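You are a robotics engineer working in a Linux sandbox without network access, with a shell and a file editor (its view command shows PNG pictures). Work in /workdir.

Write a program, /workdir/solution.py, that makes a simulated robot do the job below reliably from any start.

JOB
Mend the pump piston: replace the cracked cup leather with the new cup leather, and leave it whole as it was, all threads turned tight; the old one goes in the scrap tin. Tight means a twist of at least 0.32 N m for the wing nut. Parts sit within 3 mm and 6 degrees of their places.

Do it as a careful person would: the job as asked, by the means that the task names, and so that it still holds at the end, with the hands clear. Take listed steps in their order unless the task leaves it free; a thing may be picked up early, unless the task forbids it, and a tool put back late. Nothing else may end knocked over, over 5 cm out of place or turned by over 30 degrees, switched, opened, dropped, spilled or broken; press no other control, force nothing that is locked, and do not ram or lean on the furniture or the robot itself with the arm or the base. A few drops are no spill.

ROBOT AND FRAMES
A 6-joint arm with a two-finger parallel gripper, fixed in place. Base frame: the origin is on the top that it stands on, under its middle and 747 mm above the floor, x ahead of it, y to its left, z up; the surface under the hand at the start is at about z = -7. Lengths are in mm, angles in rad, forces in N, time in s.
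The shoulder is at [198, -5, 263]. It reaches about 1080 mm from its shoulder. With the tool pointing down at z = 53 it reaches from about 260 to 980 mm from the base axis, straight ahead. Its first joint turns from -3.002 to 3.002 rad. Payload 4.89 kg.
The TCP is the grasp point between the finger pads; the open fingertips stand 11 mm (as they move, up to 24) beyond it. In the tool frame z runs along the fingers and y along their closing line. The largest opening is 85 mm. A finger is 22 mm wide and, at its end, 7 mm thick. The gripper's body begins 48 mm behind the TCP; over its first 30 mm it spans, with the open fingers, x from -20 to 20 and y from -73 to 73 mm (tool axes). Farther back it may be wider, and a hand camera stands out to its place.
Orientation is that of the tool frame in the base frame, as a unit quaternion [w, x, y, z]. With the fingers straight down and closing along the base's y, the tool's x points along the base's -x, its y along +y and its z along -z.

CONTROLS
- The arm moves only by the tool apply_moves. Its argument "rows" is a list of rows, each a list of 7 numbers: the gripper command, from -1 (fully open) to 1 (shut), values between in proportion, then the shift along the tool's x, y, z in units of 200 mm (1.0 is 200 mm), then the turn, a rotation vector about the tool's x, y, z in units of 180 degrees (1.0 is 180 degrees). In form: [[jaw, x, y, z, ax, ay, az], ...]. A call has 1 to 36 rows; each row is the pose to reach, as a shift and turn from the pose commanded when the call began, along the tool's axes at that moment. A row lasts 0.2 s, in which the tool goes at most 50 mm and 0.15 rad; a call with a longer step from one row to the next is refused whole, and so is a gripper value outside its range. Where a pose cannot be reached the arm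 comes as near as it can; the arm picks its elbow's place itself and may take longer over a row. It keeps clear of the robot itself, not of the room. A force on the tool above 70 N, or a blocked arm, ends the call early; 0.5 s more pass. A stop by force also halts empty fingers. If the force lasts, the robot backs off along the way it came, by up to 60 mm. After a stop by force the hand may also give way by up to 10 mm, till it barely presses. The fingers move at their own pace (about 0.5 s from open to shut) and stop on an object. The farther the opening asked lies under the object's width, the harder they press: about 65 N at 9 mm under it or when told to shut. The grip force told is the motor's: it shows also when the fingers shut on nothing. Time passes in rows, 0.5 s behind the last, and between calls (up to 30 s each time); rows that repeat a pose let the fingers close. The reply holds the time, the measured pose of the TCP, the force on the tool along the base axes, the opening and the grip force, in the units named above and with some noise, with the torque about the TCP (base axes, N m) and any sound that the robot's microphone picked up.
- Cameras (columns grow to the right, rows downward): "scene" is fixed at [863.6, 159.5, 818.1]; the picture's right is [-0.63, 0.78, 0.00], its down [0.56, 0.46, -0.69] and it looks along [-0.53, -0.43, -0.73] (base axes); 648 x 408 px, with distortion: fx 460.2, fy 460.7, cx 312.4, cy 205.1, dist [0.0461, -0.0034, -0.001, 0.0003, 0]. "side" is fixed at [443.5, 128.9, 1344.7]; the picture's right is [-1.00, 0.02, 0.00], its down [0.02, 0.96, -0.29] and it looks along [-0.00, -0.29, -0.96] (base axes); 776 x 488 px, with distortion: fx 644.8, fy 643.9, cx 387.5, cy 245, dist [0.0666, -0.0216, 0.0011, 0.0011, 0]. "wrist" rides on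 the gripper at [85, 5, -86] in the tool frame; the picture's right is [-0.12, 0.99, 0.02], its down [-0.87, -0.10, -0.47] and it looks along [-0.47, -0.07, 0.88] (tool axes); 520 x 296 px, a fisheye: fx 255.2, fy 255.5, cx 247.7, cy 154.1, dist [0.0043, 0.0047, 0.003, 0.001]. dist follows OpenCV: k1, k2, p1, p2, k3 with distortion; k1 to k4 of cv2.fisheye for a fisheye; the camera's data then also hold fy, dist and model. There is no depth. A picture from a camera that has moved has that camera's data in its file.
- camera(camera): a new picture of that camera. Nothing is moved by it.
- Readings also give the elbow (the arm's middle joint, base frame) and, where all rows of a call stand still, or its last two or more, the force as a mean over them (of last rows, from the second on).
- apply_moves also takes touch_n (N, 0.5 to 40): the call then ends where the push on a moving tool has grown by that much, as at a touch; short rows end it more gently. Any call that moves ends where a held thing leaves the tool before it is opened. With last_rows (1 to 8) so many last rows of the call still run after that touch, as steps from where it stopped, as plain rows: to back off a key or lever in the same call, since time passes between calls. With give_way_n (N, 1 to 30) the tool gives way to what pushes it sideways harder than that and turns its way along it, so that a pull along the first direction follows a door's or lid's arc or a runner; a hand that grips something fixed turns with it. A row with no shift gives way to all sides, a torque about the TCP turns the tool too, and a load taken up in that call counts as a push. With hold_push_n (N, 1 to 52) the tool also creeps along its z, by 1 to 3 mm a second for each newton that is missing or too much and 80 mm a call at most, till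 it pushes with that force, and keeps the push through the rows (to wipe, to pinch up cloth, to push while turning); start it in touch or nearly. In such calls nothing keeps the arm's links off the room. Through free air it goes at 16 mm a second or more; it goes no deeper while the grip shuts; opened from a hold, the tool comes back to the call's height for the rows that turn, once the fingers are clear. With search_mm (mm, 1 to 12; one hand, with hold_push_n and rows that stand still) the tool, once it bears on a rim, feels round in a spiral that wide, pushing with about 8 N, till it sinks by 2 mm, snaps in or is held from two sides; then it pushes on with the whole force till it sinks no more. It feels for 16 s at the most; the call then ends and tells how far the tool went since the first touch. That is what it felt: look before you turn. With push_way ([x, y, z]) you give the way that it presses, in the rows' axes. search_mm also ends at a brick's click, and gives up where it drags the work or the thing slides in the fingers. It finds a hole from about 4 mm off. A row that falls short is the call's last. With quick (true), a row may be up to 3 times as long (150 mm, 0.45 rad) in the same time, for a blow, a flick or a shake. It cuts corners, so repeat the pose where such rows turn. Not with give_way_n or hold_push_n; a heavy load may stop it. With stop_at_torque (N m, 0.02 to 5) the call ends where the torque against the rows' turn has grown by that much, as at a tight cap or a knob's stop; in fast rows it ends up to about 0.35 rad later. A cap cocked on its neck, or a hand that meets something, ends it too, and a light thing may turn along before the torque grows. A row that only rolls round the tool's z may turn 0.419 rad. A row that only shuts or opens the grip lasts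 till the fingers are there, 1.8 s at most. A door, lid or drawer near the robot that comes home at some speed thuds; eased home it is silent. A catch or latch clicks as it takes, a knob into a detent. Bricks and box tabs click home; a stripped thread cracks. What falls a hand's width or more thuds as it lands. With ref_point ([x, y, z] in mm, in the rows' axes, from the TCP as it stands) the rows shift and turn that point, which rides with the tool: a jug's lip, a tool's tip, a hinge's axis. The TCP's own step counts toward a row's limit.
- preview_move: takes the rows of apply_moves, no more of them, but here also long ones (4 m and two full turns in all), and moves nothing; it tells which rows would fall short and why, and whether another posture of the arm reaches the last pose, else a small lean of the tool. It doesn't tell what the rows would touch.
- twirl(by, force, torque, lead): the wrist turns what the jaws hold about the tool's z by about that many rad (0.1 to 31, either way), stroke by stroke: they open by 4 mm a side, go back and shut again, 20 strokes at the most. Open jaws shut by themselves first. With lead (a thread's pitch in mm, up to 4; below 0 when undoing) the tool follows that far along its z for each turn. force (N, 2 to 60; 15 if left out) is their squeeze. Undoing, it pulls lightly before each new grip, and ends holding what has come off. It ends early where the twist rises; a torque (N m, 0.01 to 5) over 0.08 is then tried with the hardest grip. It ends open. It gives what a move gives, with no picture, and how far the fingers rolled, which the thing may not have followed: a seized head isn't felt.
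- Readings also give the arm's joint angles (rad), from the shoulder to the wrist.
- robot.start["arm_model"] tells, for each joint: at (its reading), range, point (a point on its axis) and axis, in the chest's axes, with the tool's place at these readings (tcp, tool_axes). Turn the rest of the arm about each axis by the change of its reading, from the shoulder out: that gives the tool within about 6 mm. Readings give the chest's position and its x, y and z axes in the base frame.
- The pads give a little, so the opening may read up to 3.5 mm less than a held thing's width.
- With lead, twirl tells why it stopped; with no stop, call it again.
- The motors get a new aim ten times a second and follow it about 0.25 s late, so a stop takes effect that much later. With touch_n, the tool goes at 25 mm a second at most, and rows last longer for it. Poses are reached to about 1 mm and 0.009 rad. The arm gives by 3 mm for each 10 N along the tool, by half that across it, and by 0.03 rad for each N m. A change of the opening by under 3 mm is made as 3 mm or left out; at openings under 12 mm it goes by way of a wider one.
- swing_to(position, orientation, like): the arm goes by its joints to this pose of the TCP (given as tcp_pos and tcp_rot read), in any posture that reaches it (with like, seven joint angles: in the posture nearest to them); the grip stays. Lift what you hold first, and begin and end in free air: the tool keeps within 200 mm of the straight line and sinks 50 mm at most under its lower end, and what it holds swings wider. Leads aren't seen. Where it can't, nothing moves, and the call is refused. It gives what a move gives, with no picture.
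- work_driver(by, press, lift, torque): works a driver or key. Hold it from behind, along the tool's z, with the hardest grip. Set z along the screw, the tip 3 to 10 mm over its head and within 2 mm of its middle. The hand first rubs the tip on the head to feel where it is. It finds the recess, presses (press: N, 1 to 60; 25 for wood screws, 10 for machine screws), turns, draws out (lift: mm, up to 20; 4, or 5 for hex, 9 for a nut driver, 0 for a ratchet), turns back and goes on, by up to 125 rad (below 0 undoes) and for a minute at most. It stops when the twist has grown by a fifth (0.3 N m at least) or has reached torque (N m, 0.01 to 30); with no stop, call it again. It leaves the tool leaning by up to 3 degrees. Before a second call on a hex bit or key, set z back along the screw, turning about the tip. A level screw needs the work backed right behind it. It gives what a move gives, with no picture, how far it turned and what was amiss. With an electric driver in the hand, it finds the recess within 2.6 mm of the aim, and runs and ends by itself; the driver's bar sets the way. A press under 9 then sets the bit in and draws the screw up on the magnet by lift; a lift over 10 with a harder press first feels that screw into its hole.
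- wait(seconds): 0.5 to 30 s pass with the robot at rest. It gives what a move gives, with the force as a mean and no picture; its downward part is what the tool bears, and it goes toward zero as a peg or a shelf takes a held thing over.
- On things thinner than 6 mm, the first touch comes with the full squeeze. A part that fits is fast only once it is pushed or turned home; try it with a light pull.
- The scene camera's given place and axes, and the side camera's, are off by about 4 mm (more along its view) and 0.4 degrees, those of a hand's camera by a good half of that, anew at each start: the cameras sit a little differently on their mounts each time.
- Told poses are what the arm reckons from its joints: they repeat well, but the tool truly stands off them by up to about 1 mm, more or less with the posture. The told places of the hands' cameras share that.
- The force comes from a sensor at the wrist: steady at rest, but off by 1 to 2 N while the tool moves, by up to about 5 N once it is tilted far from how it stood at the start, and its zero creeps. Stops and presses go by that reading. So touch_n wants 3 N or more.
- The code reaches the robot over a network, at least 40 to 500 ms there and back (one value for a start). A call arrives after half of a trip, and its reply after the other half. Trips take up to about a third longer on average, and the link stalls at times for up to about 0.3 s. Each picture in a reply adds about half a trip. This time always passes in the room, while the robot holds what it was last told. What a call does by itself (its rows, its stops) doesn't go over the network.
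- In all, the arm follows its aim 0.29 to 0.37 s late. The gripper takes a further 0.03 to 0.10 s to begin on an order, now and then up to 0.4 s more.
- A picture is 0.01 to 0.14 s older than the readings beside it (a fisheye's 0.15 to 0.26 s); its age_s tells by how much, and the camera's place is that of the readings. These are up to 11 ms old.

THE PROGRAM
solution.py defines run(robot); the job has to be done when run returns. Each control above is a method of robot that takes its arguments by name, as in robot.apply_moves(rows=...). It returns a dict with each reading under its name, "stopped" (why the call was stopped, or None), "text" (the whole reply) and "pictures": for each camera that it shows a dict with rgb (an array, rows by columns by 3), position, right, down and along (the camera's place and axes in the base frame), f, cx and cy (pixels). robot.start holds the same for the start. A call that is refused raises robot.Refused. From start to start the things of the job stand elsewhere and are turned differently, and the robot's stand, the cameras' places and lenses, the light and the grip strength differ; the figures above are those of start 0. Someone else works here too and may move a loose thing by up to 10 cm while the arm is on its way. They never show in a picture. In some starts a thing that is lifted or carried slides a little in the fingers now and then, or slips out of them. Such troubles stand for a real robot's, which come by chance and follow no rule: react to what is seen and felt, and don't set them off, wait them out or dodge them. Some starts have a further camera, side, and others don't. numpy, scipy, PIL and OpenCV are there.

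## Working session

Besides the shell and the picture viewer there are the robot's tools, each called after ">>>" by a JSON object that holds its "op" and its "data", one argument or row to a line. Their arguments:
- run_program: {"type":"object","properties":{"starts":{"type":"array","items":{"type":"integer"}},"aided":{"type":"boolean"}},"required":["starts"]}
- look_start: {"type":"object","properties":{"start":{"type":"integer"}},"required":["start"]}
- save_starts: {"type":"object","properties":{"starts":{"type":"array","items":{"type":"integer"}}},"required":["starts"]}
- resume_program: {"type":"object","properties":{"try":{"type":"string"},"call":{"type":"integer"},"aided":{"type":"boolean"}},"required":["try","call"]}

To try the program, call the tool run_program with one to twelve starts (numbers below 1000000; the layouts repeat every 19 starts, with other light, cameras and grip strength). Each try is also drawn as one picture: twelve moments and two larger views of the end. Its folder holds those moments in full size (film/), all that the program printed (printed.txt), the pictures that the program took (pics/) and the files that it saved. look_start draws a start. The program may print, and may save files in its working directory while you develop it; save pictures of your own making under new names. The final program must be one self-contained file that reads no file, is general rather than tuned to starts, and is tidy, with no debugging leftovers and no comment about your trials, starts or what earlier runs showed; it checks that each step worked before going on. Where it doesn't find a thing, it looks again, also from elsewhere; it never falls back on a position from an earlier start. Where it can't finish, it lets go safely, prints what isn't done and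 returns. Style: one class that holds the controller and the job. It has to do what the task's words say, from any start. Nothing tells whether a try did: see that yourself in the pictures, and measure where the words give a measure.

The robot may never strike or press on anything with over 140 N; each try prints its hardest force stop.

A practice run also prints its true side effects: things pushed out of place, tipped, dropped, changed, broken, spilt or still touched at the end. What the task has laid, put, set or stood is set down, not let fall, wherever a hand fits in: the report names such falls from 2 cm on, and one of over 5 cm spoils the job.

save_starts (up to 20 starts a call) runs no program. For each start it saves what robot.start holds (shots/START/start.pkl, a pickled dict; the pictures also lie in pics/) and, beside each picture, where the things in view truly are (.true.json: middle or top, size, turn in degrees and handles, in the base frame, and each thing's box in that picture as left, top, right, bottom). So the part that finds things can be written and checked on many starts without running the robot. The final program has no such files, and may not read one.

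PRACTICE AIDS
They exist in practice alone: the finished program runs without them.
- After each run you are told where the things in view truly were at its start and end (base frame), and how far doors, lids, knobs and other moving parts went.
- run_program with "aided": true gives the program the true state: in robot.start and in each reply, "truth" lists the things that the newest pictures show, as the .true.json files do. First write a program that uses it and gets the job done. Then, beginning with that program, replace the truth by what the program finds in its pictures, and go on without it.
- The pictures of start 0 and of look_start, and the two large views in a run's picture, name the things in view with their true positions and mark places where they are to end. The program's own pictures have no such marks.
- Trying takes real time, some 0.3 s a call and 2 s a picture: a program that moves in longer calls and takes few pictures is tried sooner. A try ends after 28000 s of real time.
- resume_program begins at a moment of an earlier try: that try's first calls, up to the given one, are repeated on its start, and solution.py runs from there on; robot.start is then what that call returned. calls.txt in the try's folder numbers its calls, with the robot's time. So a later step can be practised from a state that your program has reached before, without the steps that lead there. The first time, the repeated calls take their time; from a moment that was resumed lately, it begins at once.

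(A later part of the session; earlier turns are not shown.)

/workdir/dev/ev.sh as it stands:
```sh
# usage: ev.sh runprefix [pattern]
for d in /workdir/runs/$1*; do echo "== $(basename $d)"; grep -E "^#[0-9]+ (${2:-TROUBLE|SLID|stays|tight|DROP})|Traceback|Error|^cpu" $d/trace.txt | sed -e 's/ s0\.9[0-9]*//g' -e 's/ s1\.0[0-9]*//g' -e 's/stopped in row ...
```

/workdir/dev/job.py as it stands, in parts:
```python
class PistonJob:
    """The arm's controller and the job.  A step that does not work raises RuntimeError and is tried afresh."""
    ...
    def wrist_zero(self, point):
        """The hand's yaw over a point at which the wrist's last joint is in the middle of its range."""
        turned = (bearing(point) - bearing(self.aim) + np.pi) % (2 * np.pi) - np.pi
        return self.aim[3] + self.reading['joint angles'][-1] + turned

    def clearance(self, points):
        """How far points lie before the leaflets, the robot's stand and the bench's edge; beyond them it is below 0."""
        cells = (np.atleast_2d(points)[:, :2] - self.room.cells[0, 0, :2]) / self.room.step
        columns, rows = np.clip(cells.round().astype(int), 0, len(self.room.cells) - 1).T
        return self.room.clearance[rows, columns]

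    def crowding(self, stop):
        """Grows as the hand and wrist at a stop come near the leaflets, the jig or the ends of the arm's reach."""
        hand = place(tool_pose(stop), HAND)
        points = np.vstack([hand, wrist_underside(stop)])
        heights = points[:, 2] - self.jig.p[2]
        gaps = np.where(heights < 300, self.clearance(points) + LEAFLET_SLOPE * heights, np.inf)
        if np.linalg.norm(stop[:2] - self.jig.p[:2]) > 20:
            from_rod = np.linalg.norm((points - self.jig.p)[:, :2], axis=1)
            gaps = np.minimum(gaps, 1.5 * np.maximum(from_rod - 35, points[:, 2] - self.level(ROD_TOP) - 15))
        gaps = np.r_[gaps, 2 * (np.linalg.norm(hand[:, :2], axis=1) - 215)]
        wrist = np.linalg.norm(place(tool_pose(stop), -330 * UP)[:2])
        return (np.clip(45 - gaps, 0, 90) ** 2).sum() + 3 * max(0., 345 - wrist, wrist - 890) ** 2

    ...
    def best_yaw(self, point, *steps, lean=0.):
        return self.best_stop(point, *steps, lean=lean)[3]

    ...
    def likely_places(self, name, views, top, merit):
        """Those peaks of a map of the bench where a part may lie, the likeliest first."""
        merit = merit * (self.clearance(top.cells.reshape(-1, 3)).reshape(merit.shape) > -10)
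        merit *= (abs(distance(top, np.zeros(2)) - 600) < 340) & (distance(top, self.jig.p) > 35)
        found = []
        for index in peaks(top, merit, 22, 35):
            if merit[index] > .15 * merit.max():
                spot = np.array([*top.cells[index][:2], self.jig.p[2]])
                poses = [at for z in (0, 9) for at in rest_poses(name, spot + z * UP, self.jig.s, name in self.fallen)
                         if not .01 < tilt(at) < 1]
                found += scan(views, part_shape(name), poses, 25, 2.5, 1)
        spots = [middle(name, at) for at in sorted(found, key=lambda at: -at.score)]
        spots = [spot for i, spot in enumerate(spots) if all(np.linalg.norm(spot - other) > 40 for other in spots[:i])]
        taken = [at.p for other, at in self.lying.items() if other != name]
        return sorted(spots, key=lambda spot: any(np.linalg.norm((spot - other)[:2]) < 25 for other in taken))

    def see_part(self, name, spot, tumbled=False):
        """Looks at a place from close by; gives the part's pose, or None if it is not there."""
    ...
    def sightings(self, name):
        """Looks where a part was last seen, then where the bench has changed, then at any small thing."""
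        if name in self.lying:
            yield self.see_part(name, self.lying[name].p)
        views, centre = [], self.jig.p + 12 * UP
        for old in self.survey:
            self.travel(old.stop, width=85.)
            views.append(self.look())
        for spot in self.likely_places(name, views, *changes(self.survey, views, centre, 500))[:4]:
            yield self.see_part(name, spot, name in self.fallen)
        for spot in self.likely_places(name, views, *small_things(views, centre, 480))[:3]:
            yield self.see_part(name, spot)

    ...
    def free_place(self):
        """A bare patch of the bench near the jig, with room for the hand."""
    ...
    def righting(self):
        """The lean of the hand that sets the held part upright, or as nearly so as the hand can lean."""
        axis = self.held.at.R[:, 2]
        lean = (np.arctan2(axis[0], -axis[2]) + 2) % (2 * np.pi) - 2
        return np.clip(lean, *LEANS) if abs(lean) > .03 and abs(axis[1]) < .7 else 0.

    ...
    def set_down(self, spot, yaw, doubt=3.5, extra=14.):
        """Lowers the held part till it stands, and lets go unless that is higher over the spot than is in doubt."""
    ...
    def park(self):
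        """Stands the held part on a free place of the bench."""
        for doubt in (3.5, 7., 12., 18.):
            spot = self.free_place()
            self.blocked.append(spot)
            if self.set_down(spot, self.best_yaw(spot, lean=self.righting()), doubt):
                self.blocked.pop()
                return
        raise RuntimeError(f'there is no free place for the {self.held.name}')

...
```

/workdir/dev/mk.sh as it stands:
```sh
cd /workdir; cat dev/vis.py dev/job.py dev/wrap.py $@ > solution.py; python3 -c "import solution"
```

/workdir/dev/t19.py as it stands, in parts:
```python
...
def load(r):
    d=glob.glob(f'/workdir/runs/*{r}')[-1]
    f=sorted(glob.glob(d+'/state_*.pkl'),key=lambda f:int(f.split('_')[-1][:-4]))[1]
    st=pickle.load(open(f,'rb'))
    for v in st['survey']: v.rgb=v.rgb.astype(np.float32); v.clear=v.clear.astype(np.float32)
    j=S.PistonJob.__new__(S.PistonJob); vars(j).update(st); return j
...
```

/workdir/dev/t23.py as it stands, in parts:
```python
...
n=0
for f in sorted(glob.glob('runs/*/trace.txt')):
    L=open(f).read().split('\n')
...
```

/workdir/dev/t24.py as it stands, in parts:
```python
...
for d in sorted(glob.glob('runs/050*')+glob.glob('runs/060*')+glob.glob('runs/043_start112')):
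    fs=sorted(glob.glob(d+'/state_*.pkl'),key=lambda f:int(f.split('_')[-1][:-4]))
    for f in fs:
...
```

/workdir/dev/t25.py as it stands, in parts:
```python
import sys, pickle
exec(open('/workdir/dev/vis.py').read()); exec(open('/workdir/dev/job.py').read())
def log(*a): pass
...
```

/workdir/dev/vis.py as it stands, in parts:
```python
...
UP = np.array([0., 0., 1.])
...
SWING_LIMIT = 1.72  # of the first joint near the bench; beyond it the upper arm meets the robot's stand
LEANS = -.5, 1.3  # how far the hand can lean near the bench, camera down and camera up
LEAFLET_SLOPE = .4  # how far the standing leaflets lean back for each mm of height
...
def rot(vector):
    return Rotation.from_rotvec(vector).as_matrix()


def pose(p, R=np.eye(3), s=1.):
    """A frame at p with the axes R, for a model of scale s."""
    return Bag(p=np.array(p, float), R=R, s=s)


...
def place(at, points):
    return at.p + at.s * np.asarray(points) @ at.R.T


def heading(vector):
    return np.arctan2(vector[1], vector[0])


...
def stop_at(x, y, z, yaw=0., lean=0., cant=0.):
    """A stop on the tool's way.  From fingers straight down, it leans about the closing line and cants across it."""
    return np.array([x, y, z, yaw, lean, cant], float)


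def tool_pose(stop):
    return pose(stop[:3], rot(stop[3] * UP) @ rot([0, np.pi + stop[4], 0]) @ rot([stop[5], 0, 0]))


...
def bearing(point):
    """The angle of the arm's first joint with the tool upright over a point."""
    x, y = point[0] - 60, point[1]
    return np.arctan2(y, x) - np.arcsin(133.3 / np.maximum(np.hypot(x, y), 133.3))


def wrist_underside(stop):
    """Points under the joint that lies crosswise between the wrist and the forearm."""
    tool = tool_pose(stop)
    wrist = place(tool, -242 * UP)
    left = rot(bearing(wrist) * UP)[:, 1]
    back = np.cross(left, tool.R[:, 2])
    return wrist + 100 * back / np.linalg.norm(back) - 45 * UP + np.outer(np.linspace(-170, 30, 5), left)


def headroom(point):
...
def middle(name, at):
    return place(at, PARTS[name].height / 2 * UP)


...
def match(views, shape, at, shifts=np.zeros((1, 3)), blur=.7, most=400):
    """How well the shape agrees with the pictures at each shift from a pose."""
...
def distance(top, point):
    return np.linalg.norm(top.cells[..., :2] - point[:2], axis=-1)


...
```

View /workdir/my/t25.png

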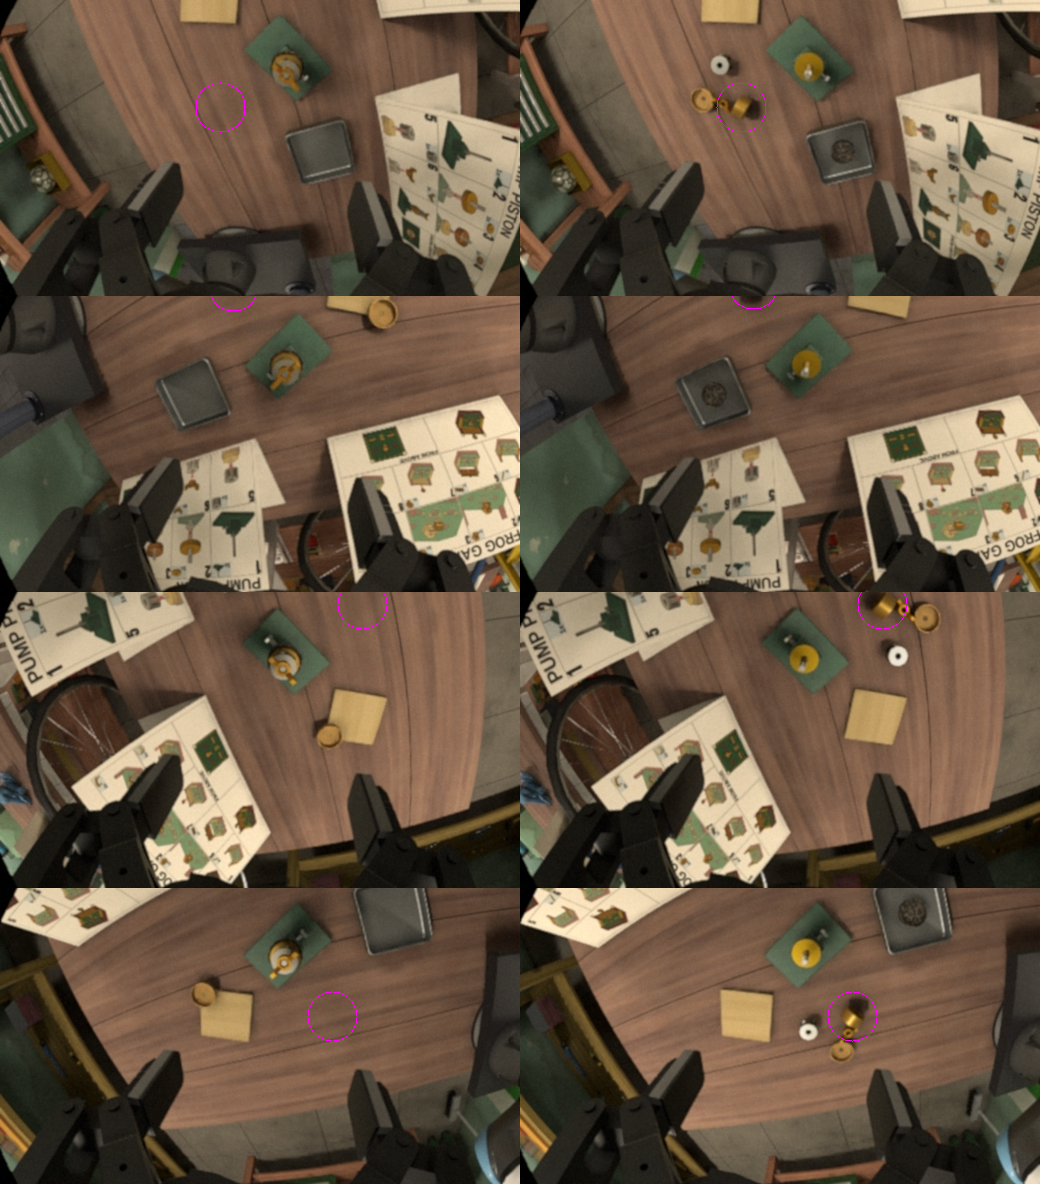

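```bash
cd /workdir; cp dev/job.py dev/job_v6.py; cp dev/vis.py dev/vis_v6.py; python3 - <<'E'
import re
v=open('dev/vis.py').read(); j=open('dev/job.py').read()
def rep(s,a,b):
    assert s.count(a)==1,(s.count(a),a); return s.replace(a,b)
v=rep(v,'''def wrist_underside(stop):
    """Points under the joint that lies crosswise between the wrist and the forearm."""
    tool = tool_pose(stop)
    wrist = place(tool, -242 * UP)
    left = rot(bearing(wrist) * UP)[:, 1]
    back = np.cross(left, tool.R[:, 2])
    return wrist + 100 * back / np.linalg.norm(back) - 45 * UP + np.outer(np.linspace(-170, 30, 5), left)
''','''def wrist_underside(stop):
    """Points on the lower half of the joint that lies crosswise between the wrist and the forearm."""
    tool = tool_pose(stop)
    wrist = place(tool, -242 * UP)
    axes = rot(bearing(wrist) * UP)
    back = np.cross(axes[:, 1], tool.R[:, 2])
    points = [(52 * np.sin(a), y, -52 * np.cos(a)) for a in (-1.2, 0, 1.2) for y in np.linspace(-185, 35, 5)]
    return place(pose(wrist + 100 * back / np.linalg.norm(back), axes), points)
''')
j=rep(j,'''        merit *= (abs(distance(top, np.zeros(2)) - 600) < 340) & (distance(top, self.jig.p) > 35)
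''','''        merit *= (abs(distance(top, np.zeros(2)) - 600) < 340) & (abs(bearing(top.cells.T).T) < SWING_LIMIT + .1)
        merit *= distance(top, self.jig.p) > 35
''')
j=rep(j,'''            yield self.see_part(name, self.lying[name].p)
''','''            yield self.see_part(name, middle(name, self.lying[name]), name in self.fallen)
''')
j=rep(j,"centre, 500))[:4]:","centre, 500))[:8]:")
j=rep(j,'''        """Stands the held part on a free place of the bench."""
        for doubt in (3.5, 7., 12., 18.):
            spot = self.free_place()
            self.blocked.append(spot)
            if self.set_down(spot, self.best_yaw(spot, lean=self.righting()), doubt):
''','''        """Stands the held part on a free place; if that takes another grip, it is laid to be taken from either side."""
        for doubt in (3.5, 7., 12., 18.):
            spot, lean = self.free_place(), self.righting()
            steps = () if lean > LEANS[0] else (self.wrist_zero(spot) + np.pi / 4, np.pi / 2)
            self.blocked.append(spot)
            if self.set_down(spot, self.best_yaw(spot, *steps, lean=lean), doubt):
''')
open('dev/vis.py','w').write(v); open('dev/job.py','w').write(j)
E
cat > dev/t26.py <<'E'
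import sys, pickle, glob, re
exec(open('/workdir/dev/vis.py').read()); exec(open('/workdir/dev/job.py').read())
def log(*a): pass
for run in sorted(glob.glob('/workdir/runs/071*')+glob.glob('/workdir/runs/067*')):
    sts=sorted(glob.glob(run+'/state_*.pkl'),key=lambda s:int(re.findall(r'_(\d+)\.pkl',s)[0]))
    st=pickle.load(open(sts[2],'rb'))
    job=PistonJob.__new__(PistonJob); vars(job).update(st)
    lines=[l for l in open(run+'/trace.txt') if l.startswith('#')]
    out=[]
    for i,l in enumerate(lines):
        m=re.match(r'#(\d+) grip ([a-z ]+) \[(.*?)\] (\S+) (\S+)',l)
        if m:
            stop=np.array(m[3].split(),float)
            out.append('%s%s l%.1f %d->%d%s'%(m[1],m[2][0],stop[4],float(m[5]),job.crowding(stop),' !!'+lines[i+1][13:50].replace('stopped in row','') if 'TROUBLE' in lines[i+1] else ''))
    print(run[-8:],'; '.join(out))
    print('   jig', [int(job.crowding(stop_at(*job.jig.p[:2],job.jig.p[2]+30,y))) for y in np.arange(0,6.2,1.05)], 'tin',[int(job.crowding(stop_at(*job.tin.p[:2],job.jig.p[2]+30,heading(job.tin.R[:,1])+y))) for y in (0,np.pi)])
E
python3 dev/t26.py
```

```text
tart1020 90w l0.0 0->0; 161n l0.0 0->0; 180s l0.0 0->0; 196s l0.0 0->0; 226s l0.0 225->4; 246v l0.0 0->0; 265w l0.0 0->0
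   jig [0, 0, 0, 0, 0, 0] tin [0, 0]
tart1023 144n l-0.5 241->0; 289n l-0.5 2537->646; 304n l-0.5 4018->0; 318n l-0.5 5994->0; 332n l-0.5 4490->0; 346n l-0.5 5810->0; 367n l-0.5 4233->0; 381n l-0.5 5775->0; 395n l-0.5 4333->0; 409n l-0.5 6217->0
   jig [0, 0, 0, 0, 0, 0] tin [0, 0]
start122 153n l0.0 0->0; 172s l0.0 0->0; 191v l0.0 0->0; 210w l0.0 0->0
   jig [0, 0, 0, 0, 0, 0] tin [429, 429]
start123 165n l0.0 0->0; 185s l0.0 0->0; 204v l0.0 0->0; 223w l0.0 0->0
   jig [0, 0, 0, 0, 0, 0] tin [0, 0]
start124 136n l0.0 0->0; 156s l0.0 0->0; 175v l0.0 0->0
   jig [0, 0, 0, 0, 0, 0] tin [0, 0]
start125 142n l0.0 0->0; 166s l0.0 0->0; 185v l0.0 0->0; 204w l0.0 0->0
   jig [0, 0, 0, 0, 0, 0] tin [0, 0]
start126 142n l0.0 0->0; 161s l0.0 0->0; 181v l0.0 0->0; 200w l0.0 0->0
   jig [0, 0, 0, 0, 0, 0] tin [0, 0]
start127 136n l0.0 0->0; 155s l0.0 0->0; 184s l0.0 0->0; 204v l0.0 0->0; 223w l0.0 0->0
   jig [0, 0, 0, 0, 0, 0] tin [0, 0]
start128 142n l0.0 0->0; 162n l0.0 0->0; 182n l0.0 0->0; 198s l0.0 0->0; 226s l-0.5 1094->1131; 240s l0.0 0->0; 268s l0.0 0->0; 284v l0.0 0->0; 696w l0.0 0->0; 729w l0.5 0->0; 768w l0.5 0->0; 803w l0.5 0->0; 842w l0.5 0->0; 877w l0.5 0->0; 918w l0.5 0->0; 949w l-0.5 0->0; 968w l0.0 0->0; 998w l0.0 1311->1309
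   jig [0, 0, 0, 0, 0, 0] tin [0, 0]
start129 159n l0.0 0->0; 188n l-0.5 332->374; 207n l0.0 0->0; 236n l-0.5 0->0 !!the fingers met something over the ne; 249n l0.3 616->607; 265s l0.0 0->0; 294s l-0.5 0->0; 328s l0.5 0->0; 359s l0.0 0->0; 388s l0.0 0->0; 405v l0.0 0->0; 435v l-0.5 2707->2694; 450v l0.0 0->0; 480v l-0.5 358->3482 !! 11: the arm was blocke; 506v l0.0 0->1100; 534v l-0.5 0->0; 548v l0.0 0->0; 577v l0.0 0->0; 593w l0.0 0->0; 622w l-0.5 0->594 !!the arm fell short wing nut | wing nu; 717w l-0.5 0->570 !! 7: the arm was blocked
   jig [0, 0, 0, 0, 0, 0] tin [545, 545]
start130 147n l0.0 0->0; 162n l0.0 0->0; 178n l0.0 0->0; 198n l0.0 0->0; 214s l0.0 0->0; 243s l0.0 0->0; 273s l0.0 3->3; 289v l0.0 0->0; 318v l-0.5 34->36; 345v l0.5 1->1; 371v l-0.5 0->0; 385v l0.0 0->0; 414v l0.0 0->0; 443v l0.0 0->0; 459w l0.0 0->0; 493w l-0.5 0->0; 508w l0.0 0->0; 537w l0.5 0->0; 552w l0.0 0->0; 568n l0.0 0->0; 587s l0.0 0->0; 606v l0.0 0->0; 630w l0.0 0->0
   jig [0, 0, 0, 0, 0, 0] tin [0, 0]
start131 161n l0.0 0->0; 194n l0.0 0->0; 214n l0.0 0->0; 230s l0.0 0->0; 259s l0.0 0->0; 662v l0.0 0->0; 690v l0.0 0->0; 1106w l0.0 0->0; 1134w l0.0 0->0; 1162w l-0.5 1947->2086; 1177w l0.0 0->0
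   jig [0, 0, 0, 0, 0, 0] tin [0, 0]
```

```bash
cd /workdir; python3 - <<'E'
v=open('dev/vis.py').read()
v=v.replace('''    """Points on the lower half of the joint that lies crosswise between the wrist and the forearm."""''','''    """Points a little way off the lower half of the joint that lies crosswise between the wrist and the forearm."""''')
v=v.replace("(52 * np.sin(a), y, -52 * np.cos(a))","(72 * np.sin(a), y, -72 * np.cos(a))")
open('dev/vis.py','w').write(v)
E
python3 dev/t26.py | grep -E "1023|129|131|tin \[[1-9]"; sh dev/mk.sh
```

```text
tart1023 144n l-0.5 241->89; 289n l-0.5 2537->646; 304n l-0.5 4018->0; 318n l-0.5 5994->0; 332n l-0.5 4490->0; 346n l-0.5 5810->0; 367n l-0.5 4233->0; 381n l-0.5 5775->0; 395n l-0.5 4333->0; 409n l-0.5 6217->0
   jig [0, 0, 0, 0, 0, 0] tin [429, 429]
start128 142n l0.0 0->0; 162n l0.0 0->0; 182n l0.0 0->0; 198s l0.0 0->0; 226s l-0.5 1094->1302; 240s l0.0 0->0; 268s l0.0 0->0; 284v l0.0 0->0; 696w l0.0 0->0; 729w l0.5 0->0; 768w l0.5 0->0; 803w l0.5 0->0; 842w l0.5 0->0; 877w l0.5 0->0; 918w l0.5 0->0; 949w l-0.5 0->0; 968w l0.0 0->0; 998w l0.0 1311->1309
start129 159n l0.0 0->0; 188n l-0.5 332->431; 207n l0.0 0->0; 236n l-0.5 0->0 !!the fingers met something over the ne; 249n l0.3 616->607; 265s l0.0 0->0; 294s l-0.5 0->0; 328s l0.5 0->0; 359s l0.0 0->0; 388s l0.0 0->0; 405v l0.0 0->0; 435v l-0.5 2707->2694; 450v l0.0 0->0; 480v l-0.5 358->2263 !! 11: the arm was blocke; 506v l0.0 0->1023; 534v l-0.5 0->0; 548v l0.0 0->0; 577v l0.0 0->0; 593w l0.0 0->0; 622w l-0.5 0->3090 !!the arm fell short wing nut | wing nu; 717w l-0.5 0->3034 !! 7: the arm was blocked
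   jig [0, 0, 0, 0, 0, 0] tin [1013, 1013]
start131 161n l0.0 0->0; 194n l0.0 0->0; 214n l0.0 0->0; 230s l0.0 0->0; 259s l0.0 0->0; 662v l0.0 0->0; 690v l0.0 0->0; 1106w l0.0 0->0; 1134w l0.0 0->0; 1162w l-0.5 1947->2086; 1177w l0.0 0->0
```

```bash
cd /workdir; cat > dev/t27.py <<'E'
import sys, pickle, glob, re
exec(open('/workdir/dev/vis.py').read()); exec(open('/workdir/dev/job.py').read())
run='/workdir/runs/071_start129/'
st=pickle.load(open(run+'state_483.pkl','rb'))
for v in st['survey']:
    v.rgb = v.rgb.astype(np.float32); v.clear = v.clear.astype(np.float32)
job=PistonJob.__new__(PistonJob); vars(job).update(st)
L=pickle.load(open(run+'log.pkl','rb'))
print({k:v for k,v in L[-1]['truth']['pump piston leaflet'].items()})
top=job.room
im=np.uint8(np.clip(np.exp(top.light),0,255))
im=cv2.cvtColor(cv2.resize(im,None,fx=4,fy=4),cv2.COLOR_GRAY2BGR)
c=cv2.resize(top.clearance,None,fx=4,fy=4)
im[abs(c)<2]=(0,0,255); im[abs(c+50)<1]=(0,255,255); im[abs(c+100)<1]=(255,0,0)
for stop,col in ((stop_at(360.1,-540.8,26.3,1.23,-.5),(0,255,0)),(stop_at(379.3,-570.3,21.6,1.18,-.5),(255,0,255))):
    P=wrist_underside(stop)
    print(np.c_[P,job.clearance(P),job.clearance(P)+.4*(P[:,2]+4)].round().astype(int).tolist())
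    for p in P: cv2.circle(im,tuple(int(a) for a in (p[:2]-top.cells[0,0,:2])/5*4),3,col,-1)
cv2.imwrite('/workdir/my/t27.png',im[::-1])
E
python3 dev/t27.py
```

```text
{'name': 'pump piston leaflet', 'centre': [62.0, -521.0, 127.0], 'size': [412.0, 189.0, 261.0], 'yaw': 179.0, 'tilt': 0, 'foot_top_z': [-3.0, 257.0]}
[[110, -531, 255, -90, 14], [164, -520, 255, -75, 29], [218, -510, 255, -60, 44], [272, -499, 255, -5, 99], [326, -489, 255, 55, 159], [123, -596, 209, -66, 19], [177, -586, 209, -52, 33], [231, -576, 209, -40, 45], [285, -565, 209, 10, 95], [339, -555, 209, 65, 150], [135, -662, 255, -7, 97], [189, -652, 255, 16, 120], [243, -641, 255, 10, 114], [297, -631, 255, 31, 135], [351, -621, 255, 85, 189]]
[[122, -560, 249, -99, 2], [176, -549, 249, -92, 9], [230, -538, 249, -45, 56], [284, -527, 249, 10, 111], [338, -516, 249, 65, 166], [136, -626, 203, -33, 50], [189, -614, 203, -25, 58], [243, -603, 203, -30, 53], [297, -592, 203, 30, 113], [351, -581, 203, 82, 165], [149, -691, 249, 21, 122], [203, -680, 249, 44, 145], [257, -669, 249, 35, 136], [311, -658, 249, 54, 155], [365, -647, 249, 99, 200]]
```

View /workdir/my/t27.png

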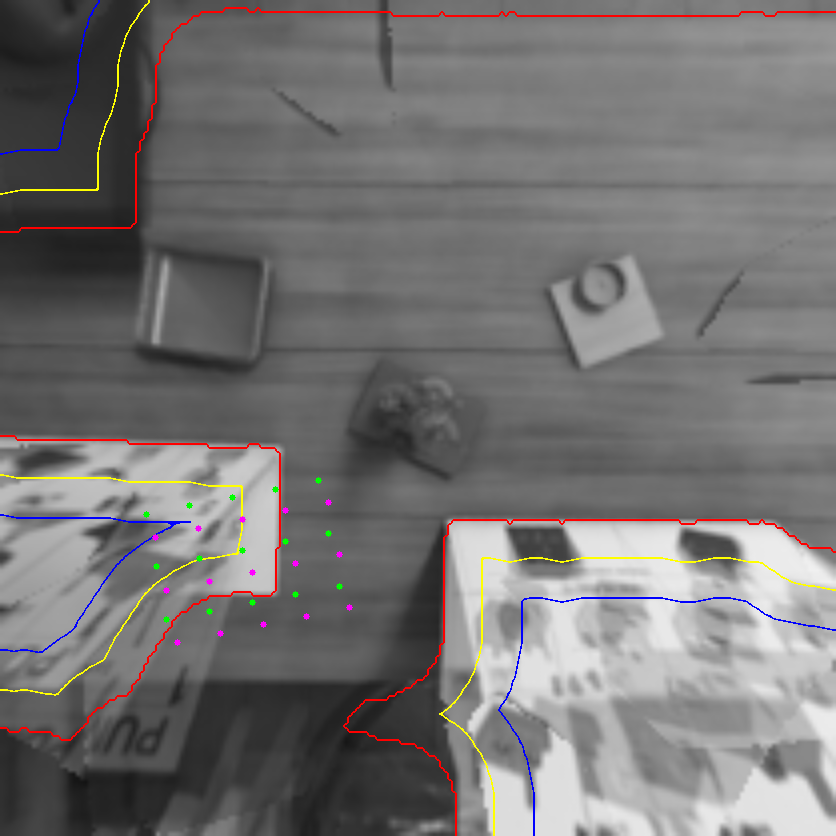

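```bash
cd /workdir; python3 - <<'E'
v=open('dev/vis.py').read(); j=open('dev/job.py').read()
v=v.replace('''    """Points a little way off the lower half of the joint that lies crosswise between the wrist and the forearm."""''','''    """Points on the lower half of the joint that lies crosswise between the wrist and the forearm."""''')
v=v.replace("(72 * np.sin(a), y, -72 * np.cos(a))","(56 * np.sin(a), y, -56 * np.cos(a))")
a='''        gaps = np.where(heights < 300, self.clearance(points) + LEAFLET_SLOPE * heights, np.inf)
'''
assert a in j
j=j.replace('''        heights = points[:, 2] - self.jig.p[2]
'''+a,'''        heights, gaps = points[:, 2] - self.jig.p[2], self.clearance(points)
        gaps = np.where(heights < 300, np.minimum(gaps, 2 * gaps) + LEAFLET_SLOPE * heights, np.inf)
''')
open('dev/vis.py','w').write(v); open('dev/job.py','w').write(j)
E
python3 dev/t26.py | grep -E "1023|129|131|tin \[[1-9]|jig \[[1-9]"; sh dev/mk.sh
```

```text
tart1023 144n l-0.5 241->0; 289n l-0.5 2537->646; 304n l-0.5 4018->0; 318n l-0.5 5994->0; 332n l-0.5 4490->0; 346n l-0.5 5810->0; 367n l-0.5 4233->0; 381n l-0.5 5775->0; 395n l-0.5 4333->0; 409n l-0.5 6217->0
   jig [0, 0, 0, 0, 0, 0] tin [429, 429]
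start128 142n l0.0 0->0; 162n l0.0 0->0; 182n l0.0 0->0; 198s l0.0 0->0; 226s l-0.5 1094->2410; 240s l0.0 0->0; 268s l0.0 0->0; 284v l0.0 0->0; 696w l0.0 0->0; 729w l0.5 0->459; 768w l0.5 0->0; 803w l0.5 0->0; 842w l0.5 0->0; 877w l0.5 0->0; 918w l0.5 0->0; 949w l-0.5 0->0; 968w l0.0 0->0; 998w l0.0 1311->2296
start129 159n l0.0 0->0; 188n l-0.5 332->5314; 207n l0.0 0->0; 236n l-0.5 0->0 !!the fingers met something over the ne; 249n l0.3 616->607; 265s l0.0 0->0; 294s l-0.5 0->0; 328s l0.5 0->185; 359s l0.0 0->0; 388s l0.0 0->0; 405v l0.0 0->0; 435v l-0.5 2707->3242; 450v l0.0 0->0; 480v l-0.5 358->30453 !! 11: the arm was blocke; 506v l0.0 0->12792; 534v l-0.5 0->0; 548v l0.0 0->0; 577v l0.0 0->0; 593w l0.0 0->0; 622w l-0.5 0->17933 !!the arm fell short wing nut | wing nu; 717w l-0.5 0->17880 !! 7: the arm was blocked
   jig [0, 0, 0, 0, 0, 0] tin [4886, 4886]
   jig [0, 0, 0, 0, 0, 0] tin [18, 18]
start131 161n l0.0 0->0; 194n l0.0 0->0; 214n l0.0 0->0; 230s l0.0 0->0; 259s l0.0 0->0; 662v l0.0 0->0; 690v l0.0 0->0; 1106w l0.0 0->0; 1134w l0.0 0->0; 1162w l-0.5 1947->2086; 1177w l0.0 0->0
```

>>> {"op": "run_program", "data": {
  "starts": [132,133,134,135,136,137,138,139,140,141,142,143],
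  "aided": true
}}

```text
start 132: the program ran to its end; ended at 949 s after 399 calls; force stops 0; side effects: none; picture: runs/072_start132/film.png
truly, at the start (base frame, mm): piston jig middle [196.0, 512.0, 73.0], turned -52.0 degrees; cup leather middle [216.0, 665.0, 15.0], turned 179.0 degrees; brass spreader middle [196.0, 512.0, 97.0], turned -52.0 degrees; valve cage middle [196.0, 512.0, 123.0], turned -52.0 degrees; wing nut middle [196.0, 512.0, 150.0], turned -52.0 degrees; cracked cup leather middle [196.0, 512.0, 88.0], turned -52.0 degrees; scrap tin top [261.0, 270.0, 2.0], turned -84.0 degrees; scrap tin middle [261.0, 270.0, 13.0], turned -84.0 degrees; spares board middle [185.0, 681.0, 3.0], turned -93.0 degrees; pump piston leaflet middle [512.0, 184.0, 134.0], turned -93.0 degrees
truly, at the end (base frame, mm): piston jig middle [199.0, 515.0, 73.0], turned -54.0 degrees; cup leather middle [199.0, 515.0, 88.0], turned 87.0 degrees; brass spreader middle [199.0, 515.0, 97.0], turned -49.0 degrees; valve cage middle [199.0, 515.0, 123.0], turned -24.0 degrees; wing nut middle [199.0, 515.0, 149.0], turned -116.0 degrees; cracked cup leather middle [261.0, 268.0, 10.0], turned 134.0 degrees; scrap tin top [261.0, 270.0, 2.0], turned -84.0 degrees; spares board middle [185.0, 681.0, 3.0], turned -93.0 degrees; scrap tin middle [261.0, 270.0, 13.0], turned -84.0 degrees

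start 133: the program ran to its end; ended at 755 s after 376 calls; force stops 0; side effects: none; picture: runs/072_start133/film.png
truly, at the start (base frame, mm): piston jig middle [516.0, -309.0, 70.0], turned 141.0 degrees; piston plate middle [516.0, -309.0, 74.0], turned 141.0 degrees; cup leather middle [686.0, -249.0, 10.0], turned 169.0 degrees; brass spreader middle [516.0, -309.0, 95.0], turned 141.0 degrees; valve cage middle [516.0, -309.0, 122.0], turned 141.0 degrees; wing nut middle [516.0, -309.0, 149.0], turned 141.0 degrees; cracked cup leather middle [516.0, -309.0, 86.0], turned 141.0 degrees; scrap tin top [289.0, -255.0, -3.0], turned 163.0 degrees; pump piston leaflet middle [324.0, -544.0, 137.0], turned -175.0 degrees; scrap tin middle [289.0, -255.0, 8.0], turned 163.0 degrees
truly, at the end (base frame, mm): piston jig middle [518.0, -308.0, 70.0], turned 140.0 degrees; piston plate middle [518.0, -309.0, 74.0], turned 140.0 degrees; cup leather middle [517.0, -308.0, 86.0], turned 139.0 degrees; brass spreader middle [518.0, -308.0, 95.0], turned 141.0 degrees; valve cage middle [518.0, -308.0, 122.0], turned 145.0 degrees; wing nut middle [518.0, -308.0, 149.0], turned 148.0 degrees; cracked cup leather middle [289.0, -256.0, 5.0], turned 138.0 degrees; scrap tin top [289.0, -255.0, -3.0], turned 163.0 degrees; pump piston leaflet middle [324.0, -544.0, 137.0], turned -175.0 degrees; spares board middle [729.0, -259.0, -2.0], turned -150.0 degrees; scrap tin middle [289.0, -255.0, 8.0], turned 163.0 degrees; frog game leaflet middle [803.0, -514.0, 137.0], turned -174.0 degrees

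start 134: the program ran to its end; ended at 881 s after 385 calls; force stops 0; side effects: none; picture: runs/072_start134/film.png
truly, at the start (base frame, mm): piston jig middle [414.0, -192.0, 68.0], turned -69.0 degrees; piston plate middle [414.0, -192.0, 71.0], turned -69.0 degrees; cup leather middle [329.0, 123.0, 8.0], turned 133.0 degrees; brass spreader middle [414.0, -192.0, 93.0], turned -69.0 degrees; valve cage middle [414.0, -192.0, 120.0], turned -69.0 degrees; wing nut middle [414.0, -192.0, 147.0], turned -69.0 degrees; cracked cup leather middle [414.0, -192.0, 84.0], turned -69.0 degrees; scrap tin top [643.0, -302.0, -5.0], turned -70.0 degrees; scrap tin middle [643.0, -302.0, 6.0], turned -70.0 degrees
truly, at the end (base frame, mm): piston jig middle [409.0, -190.0, 68.0], turned -70.0 degrees; piston plate middle [409.0, -191.0, 71.0], turned -71.0 degrees; cup leather middle [409.0, -191.0, 84.0], turned 133.0 degrees; brass spreader middle [409.0, -190.0, 92.0], turned -70.0 degrees; valve cage middle [409.0, -189.0, 119.0], turned -41.0 degrees; wing nut middle [409.0, -190.0, 146.0], turned 166.0 degrees; cracked cup leather middle [642.0, -300.0, 3.0], turned 56.0 degrees; scrap tin top [643.0, -302.0, -5.0], turned -70.0 degrees; scrap tin middle [643.0, -302.0, 6.0], turned -70.0 degrees; spares board middle [333.0, 86.0, -4.0], turned -41.0 degrees

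start 135: the program ran to its end; ended at 731 s after 358 calls; force stops 0; side effects: none; picture: runs/072_start135/film.png
truly, at the start (base frame, mm): piston jig middle [519.0, -301.0, 75.0], turned -137.0 degrees; piston plate middle [519.0, -301.0, 78.0], turned -137.0 degrees; cup leather middle [667.0, -183.0, 15.0], turned -128.0 degrees; brass spreader middle [519.0, -301.0, 100.0], turned -137.0 degrees; valve cage middle [519.0, -301.0, 127.0], turned -137.0 degrees; wing nut middle [519.0, -301.0, 155.0], turned -137.0 degrees; cracked cup leather middle [519.0, -301.0, 91.0], turned -137.0 degrees; scrap tin top [253.0, -238.0, 2.0], turned -163.0 degrees
truly, at the end (base frame, mm): piston jig middle [523.0, -304.0, 75.0], turned -138.0 degrees; piston plate middle [523.0, -304.0, 78.0], turned -139.0 degrees; cup leather middle [523.0, -304.0, 91.0], turned -160.0 degrees; brass spreader middle [523.0, -304.0, 100.0], turned -139.0 degrees; valve cage middle [522.0, -304.0, 127.0], turned -139.0 degrees; wing nut middle [523.0, -304.0, 154.0], turned 148.0 degrees; cracked cup leather middle [255.0, -242.0, 10.0], turned -101.0 degrees; scrap tin top [253.0, -238.0, 2.0], turned -163.0 degrees; spares board middle [725.0, -172.0, 2.0], turned 175.0 degrees; scrap tin middle [253.0, -238.0, 13.0], turned -163.0 degrees; frog game leaflet middle [796.0, -551.0, 136.0], turned -177.0 degrees; pump piston leaflet middle [251.0, -569.0, 136.0], turned -176.0 degrees

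start 136: the program ran to its end; ended at 817 s after 383 calls; force stops 0; side effects: none; picture: runs/072_start136/film.png
truly, at the start (base frame, mm): piston jig middle [230.0, -489.0, 77.0], turned -165.0 degrees; piston plate middle [230.0, -489.0, 81.0], turned -165.0 degrees; cup leather middle [267.0, -243.0, 17.0], turned -55.0 degrees; brass spreader middle [230.0, -489.0, 102.0], turned -165.0 degrees; valve cage middle [230.0, -489.0, 130.0], turned -165.0 degrees; wing nut middle [230.0, -489.0, 157.0], turned -165.0 degrees; cracked cup leather middle [230.0, -489.0, 93.0], turned -165.0 degrees; scrap tin top [223.0, -736.0, 3.0], turned -118.0 degrees; frog game leaflet middle [584.0, -210.0, 130.0], turned -90.0 degrees
truly, at the end (base frame, mm): piston jig middle [230.0, -488.0, 77.0], turned -165.0 degrees; piston plate middle [230.0, -488.0, 81.0], turned -165.0 degrees; cup leather middle [230.0, -489.0, 93.0], turned -56.0 degrees; brass spreader middle [230.0, -489.0, 102.0], turned -167.0 degrees; valve cage middle [230.0, -489.0, 129.0], turned -167.0 degrees; wing nut middle [230.0, -488.0, 157.0], turned 21.0 degrees; cracked cup leather middle [226.0, -738.0, 11.0], turned -51.0 degrees; scrap tin top [223.0, -736.0, 3.0], turned -118.0 degrees; spares board middle [253.0, -277.0, 4.0], turned -67.0 degrees; scrap tin middle [223.0, -736.0, 15.0], turned -118.0 degrees; pump piston leaflet middle [539.0, -717.0, 130.0], turned -103.0 degrees

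start 137: the program ran to its end; ended at 838 s after 393 calls; force stops 0; side effects: none; picture: runs/072_start137/film.png
truly, at the start (base frame, mm): piston jig middle [507.0, -274.0, 66.0], turned -154.0 degrees; piston plate middle [507.0, -274.0, 69.0], turned -154.0 degrees; cup leather middle [714.0, -259.0, 9.0], turned -80.0 degrees; brass spreader middle [507.0, -274.0, 90.0], turned -154.0 degrees; valve cage middle [507.0, -274.0, 116.0], turned -154.0 degrees; wing nut middle [507.0, -274.0, 142.0], turned -154.0 degrees; cracked cup leather middle [507.0, -274.0, 81.0], turned -154.0 degrees; scrap tin top [199.0, -295.0, -4.0], turned 171.0 degrees; spares board middle [697.0, -214.0, -3.0], turned 162.0 degrees
truly, at the end (base frame, mm): piston jig middle [506.0, -274.0, 66.0], turned -154.0 degrees; piston plate middle [507.0, -274.0, 69.0], turned -154.0 degrees; cup leather middle [507.0, -274.0, 81.0], turned -110.0 degrees; brass spreader middle [506.0, -274.0, 89.0], turned -153.0 degrees; valve cage middle [507.0, -273.0, 115.0], turned -154.0 degrees; wing nut middle [506.0, -274.0, 141.0], turned 149.0 degrees; cracked cup leather middle [199.0, -299.0, 3.0], turned -149.0 degrees; scrap tin top [199.0, -296.0, -4.0], turned 171.0 degrees; spares board middle [697.0, -214.0, -3.0], turned 162.0 degrees; scrap tin middle [199.0, -296.0, 7.0], turned 171.0 degrees; frog game leaflet middle [776.0, -534.0, 119.0], turned -174.0 degrees

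start 138: the program ran to its end; ended at 919 s after 376 calls; force stops 0; side effects: none; picture: runs/072_start138/film.png
truly, at the start (base frame, mm): piston jig middle [336.0, -464.0, 69.0], turned -103.0 degrees; piston plate middle [336.0, -464.0, 73.0], turned -103.0 degrees; cup leather middle [309.0, -248.0, 1.0], turned -104.0 degrees; brass spreader middle [336.0, -464.0, 94.0], turned -103.0 degrees; valve cage middle [336.0, -464.0, 121.0], turned -103.0 degrees; wing nut middle [336.0, -464.0, 147.0], turned -103.0 degrees; cracked cup leather middle [336.0, -464.0, 85.0], turned -103.0 degrees; scrap tin top [229.0, -668.0, -3.0], turned -107.0 degrees; frog game leaflet middle [607.0, -158.0, 122.0], turned -90.0 degrees
truly, at the end (base frame, mm): piston jig middle [331.0, -463.0, 69.0], turned -104.0 degrees; piston plate middle [331.0, -463.0, 73.0], turned -105.0 degrees; cup leather middle [330.0, -463.0, 85.0], turned -106.0 degrees; brass spreader middle [331.0, -462.0, 94.0], turned -105.0 degrees; valve cage middle [330.0, -463.0, 120.0], turned -105.0 degrees; wing nut middle [331.0, -463.0, 147.0], turned 156.0 degrees; cracked cup leather middle [226.0, -668.0, 4.0], turned 10.0 degrees; scrap tin top [229.0, -668.0, -3.0], turned -107.0 degrees; pump piston leaflet middle [590.0, -596.0, 122.0], turned -93.0 degrees; scrap tin middle [229.0, -668.0, 7.0], turned -107.0 degrees; spares board middle [186.0, -270.0, -2.0], turned -83.0 degrees

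start 139: the program ran to its end; ended at 767 s after 368 calls; force stops 0; side effects: none; picture: runs/072_start139/film.png
truly, at the start (base frame, mm): piston jig middle [462.0, -394.0, 71.0], turned -159.0 degrees; piston plate middle [462.0, -394.0, 75.0], turned -159.0 degrees; cup leather middle [636.0, -287.0, 2.0], turned 12.0 degrees; brass spreader middle [462.0, -394.0, 96.0], turned -159.0 degrees; valve cage middle [462.0, -394.0, 123.0], turned -159.0 degrees; wing nut middle [462.0, -394.0, 150.0], turned -159.0 degrees; cracked cup leather middle [462.0, -394.0, 87.0], turned -159.0 degrees; scrap tin top [221.0, -290.0, -2.0], turned 177.0 degrees
truly, at the end (base frame, mm):

start 140: the program ran to its end; ended at 796 s after 386 calls; force stops 0; side effects: none; picture: runs/072_start140/film.png
truly, at the start (base frame, mm): piston jig middle [460.0, -273.0, 69.0], turned -172.0 degrees; piston plate middle [460.0, -273.0, 72.0], turned -172.0 degrees; cup leather middle [713.0, -268.0, 8.0], turned 96.0 degrees; brass spreader middle [460.0, -273.0, 93.0], turned -172.0 degrees; valve cage middle [460.0, -273.0, 119.0], turned -172.0 degrees; wing nut middle [460.0, -273.0, 145.0], turned -172.0 degrees; cracked cup leather middle [460.0, -273.0, 85.0], turned -172.0 degrees; scrap tin top [208.0, -341.0, 0.0], turned 180.0 degrees; spares board middle [672.0, -358.0, 0.0], turned -159.0 degrees
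truly, at the end (base frame, mm): piston jig middle [459.0, -270.0, 69.0], turned -174.0 degrees; piston plate middle [459.0, -270.0, 72.0], turned -175.0 degrees; cup leather middle [459.0, -270.0, 84.0], turned -32.0 degrees; brass spreader middle [459.0, -270.0, 93.0], turned -176.0 degrees; valve cage middle [459.0, -270.0, 119.0], turned -176.0 degrees; wing nut middle [459.0, -270.0, 145.0], turned 171.0 degrees; cracked cup leather middle [208.0, -340.0, 7.0], turned 20.0 degrees; scrap tin top [208.0, -341.0, 0.0], turned 180.0 degrees; spares board middle [672.0, -358.0, 0.0], turned -159.0 degrees; scrap tin middle [208.0, -341.0, 11.0], turned 180.0 degrees; pump piston leaflet middle [207.0, -538.0, 119.0], turned 171.0 degrees

start 141: the program ran to its end; ended at 916 s after 460 calls; force stops 0; side effects: none; picture: runs/072_start141/film.png
truly, at the start (base frame, mm): piston jig middle [155.0, 515.0, 67.0], turned -137.0 degrees; piston plate middle [155.0, 515.0, 70.0], turned -137.0 degrees; cup leather middle [49.0, 715.0, 8.0], turned -131.0 degrees; brass spreader middle [155.0, 515.0, 91.0], turned -137.0 degrees; valve cage middle [155.0, 515.0, 118.0], turned -137.0 degrees; wing nut middle [155.0, 515.0, 144.0], turned -137.0 degrees; cracked cup leather middle [155.0, 515.0, 83.0], turned -137.0 degrees; scrap tin top [11.0, 335.0, -4.0], turned -96.0 degrees; spares board middle [49.0, 710.0, -4.0], turned -138.0 degrees; scrap tin middle [11.0, 335.0, 7.0], turned -96.0 degrees
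truly, at the end (base frame, mm): piston jig middle [154.0, 516.0, 67.0], turned -137.0 degrees; piston plate middle [154.0, 516.0, 70.0], turned -137.0 degrees; cup leather middle [154.0, 517.0, 83.0], turned 178.0 degrees; brass spreader middle [153.0, 517.0, 91.0], turned -146.0 degrees; valve cage middle [153.0, 516.0, 118.0], turned -108.0 degrees; wing nut middle [154.0, 516.0, 144.0], turned -146.0 degrees; cracked cup leather middle [8.0, 335.0, 3.0], turned 149.0 degrees; scrap tin top [11.0, 335.0, -4.0], turned -96.0 degrees; scrap tin middle [11.0, 335.0, 7.0], turned -96.0 degrees; spares board middle [28.0, 723.0, -4.0], turned -125.0 degrees; frog game leaflet middle [424.0, 746.0, 126.0], turned -92.0 degrees

start 142: the program ran to its end; ended at 923 s after 436 calls; force stops 0; side effects: none; picture: runs/072_start142/film.png
truly, at the start (base frame, mm): piston jig middle [500.0, -219.0, 68.0], turned 117.0 degrees; piston plate middle [500.0, -219.0, 71.0], turned 117.0 degrees; cup leather middle [691.0, -174.0, 1.0], turned -41.0 degrees; brass spreader middle [500.0, -219.0, 91.0], turned 117.0 degrees; valve cage middle [500.0, -219.0, 118.0], turned 117.0 degrees; wing nut middle [500.0, -219.0, 144.0], turned 117.0 degrees; cracked cup leather middle [500.0, -219.0, 83.0], turned 117.0 degrees; scrap tin top [289.0, -224.0, -3.0], turned -178.0 degrees; pump piston leaflet middle [280.0, -455.0, 131.0], turned -178.0 degrees; scrap tin middle [289.0, -224.0, 8.0], turned -178.0 degrees
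truly, at the end (base frame, mm): piston jig middle [501.0, -212.0, 68.0], turned 116.0 degrees; piston plate middle [502.0, -211.0, 71.0], turned 119.0 degrees; cup leather middle [502.0, -212.0, 83.0], turned -148.0 degrees; brass spreader middle [502.0, -211.0, 91.0], turned 49.0 degrees; valve cage middle [502.0, -211.0, 117.0], turned 143.0 degrees; wing nut middle [501.0, -212.0, 143.0], turned -108.0 degrees; cracked cup leather middle [288.0, -223.0, 5.0], turned -56.0 degrees; scrap tin top [289.0, -224.0, -3.0], turned -178.0 degrees; spares board middle [673.0, -251.0, -2.0], turned 165.0 degrees; scrap tin middle [289.0, -224.0, 8.0], turned -178.0 degrees; pump piston leaflet middle [280.0, -455.0, 131.0], turned -178.0 degrees

start 143: the program ran to its end; ended at 699 s after 328 calls; force stops 0; side effects: none; picture: runs/072_start143/film.png
truly, at the start (base frame, mm): piston jig middle [167.0, -489.0, 75.0], turned -27.0 degrees; piston plate middle [167.0, -489.0, 78.0], turned -27.0 degrees; cup leather middle [310.0, -220.0, 5.0], turned 157.0 degrees; brass spreader middle [167.0, -489.0, 100.0], turned -27.0 degrees; valve cage middle [167.0, -489.0, 127.0], turned -27.0 degrees; wing nut middle [167.0, -489.0, 155.0], turned -27.0 degrees; cracked cup leather middle [167.0, -489.0, 91.0], turned -27.0 degrees; scrap tin top [237.0, -748.0, 2.0], turned -74.0 degrees; frog game leaflet middle [578.0, -171.0, 121.0], turned -85.0 degrees
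truly, at the end (base frame, mm): piston jig middle [165.0, -489.0, 75.0], turned -28.0 degrees; piston plate middle [165.0, -490.0, 78.0], turned -28.0 degrees; cup leather middle [166.0, -490.0, 91.0], turned 125.0 degrees; brass spreader middle [165.0, -490.0, 100.0], turned -27.0 degrees; valve cage middle [165.0, -489.0, 127.0], turned -29.0 degrees; wing nut middle [165.0, -489.0, 154.0], turned 171.0 degrees; cracked cup leather middle [234.0, -750.0, 9.0], turned -36.0 degrees; scrap tin top [237.0, -749.0, 2.0], turned -74.0 degrees; scrap tin middle [237.0, -749.0, 13.0], turned -74.0 degrees; spares board middle [198.0, -206.0, 2.0], turned 97.0 degrees
```

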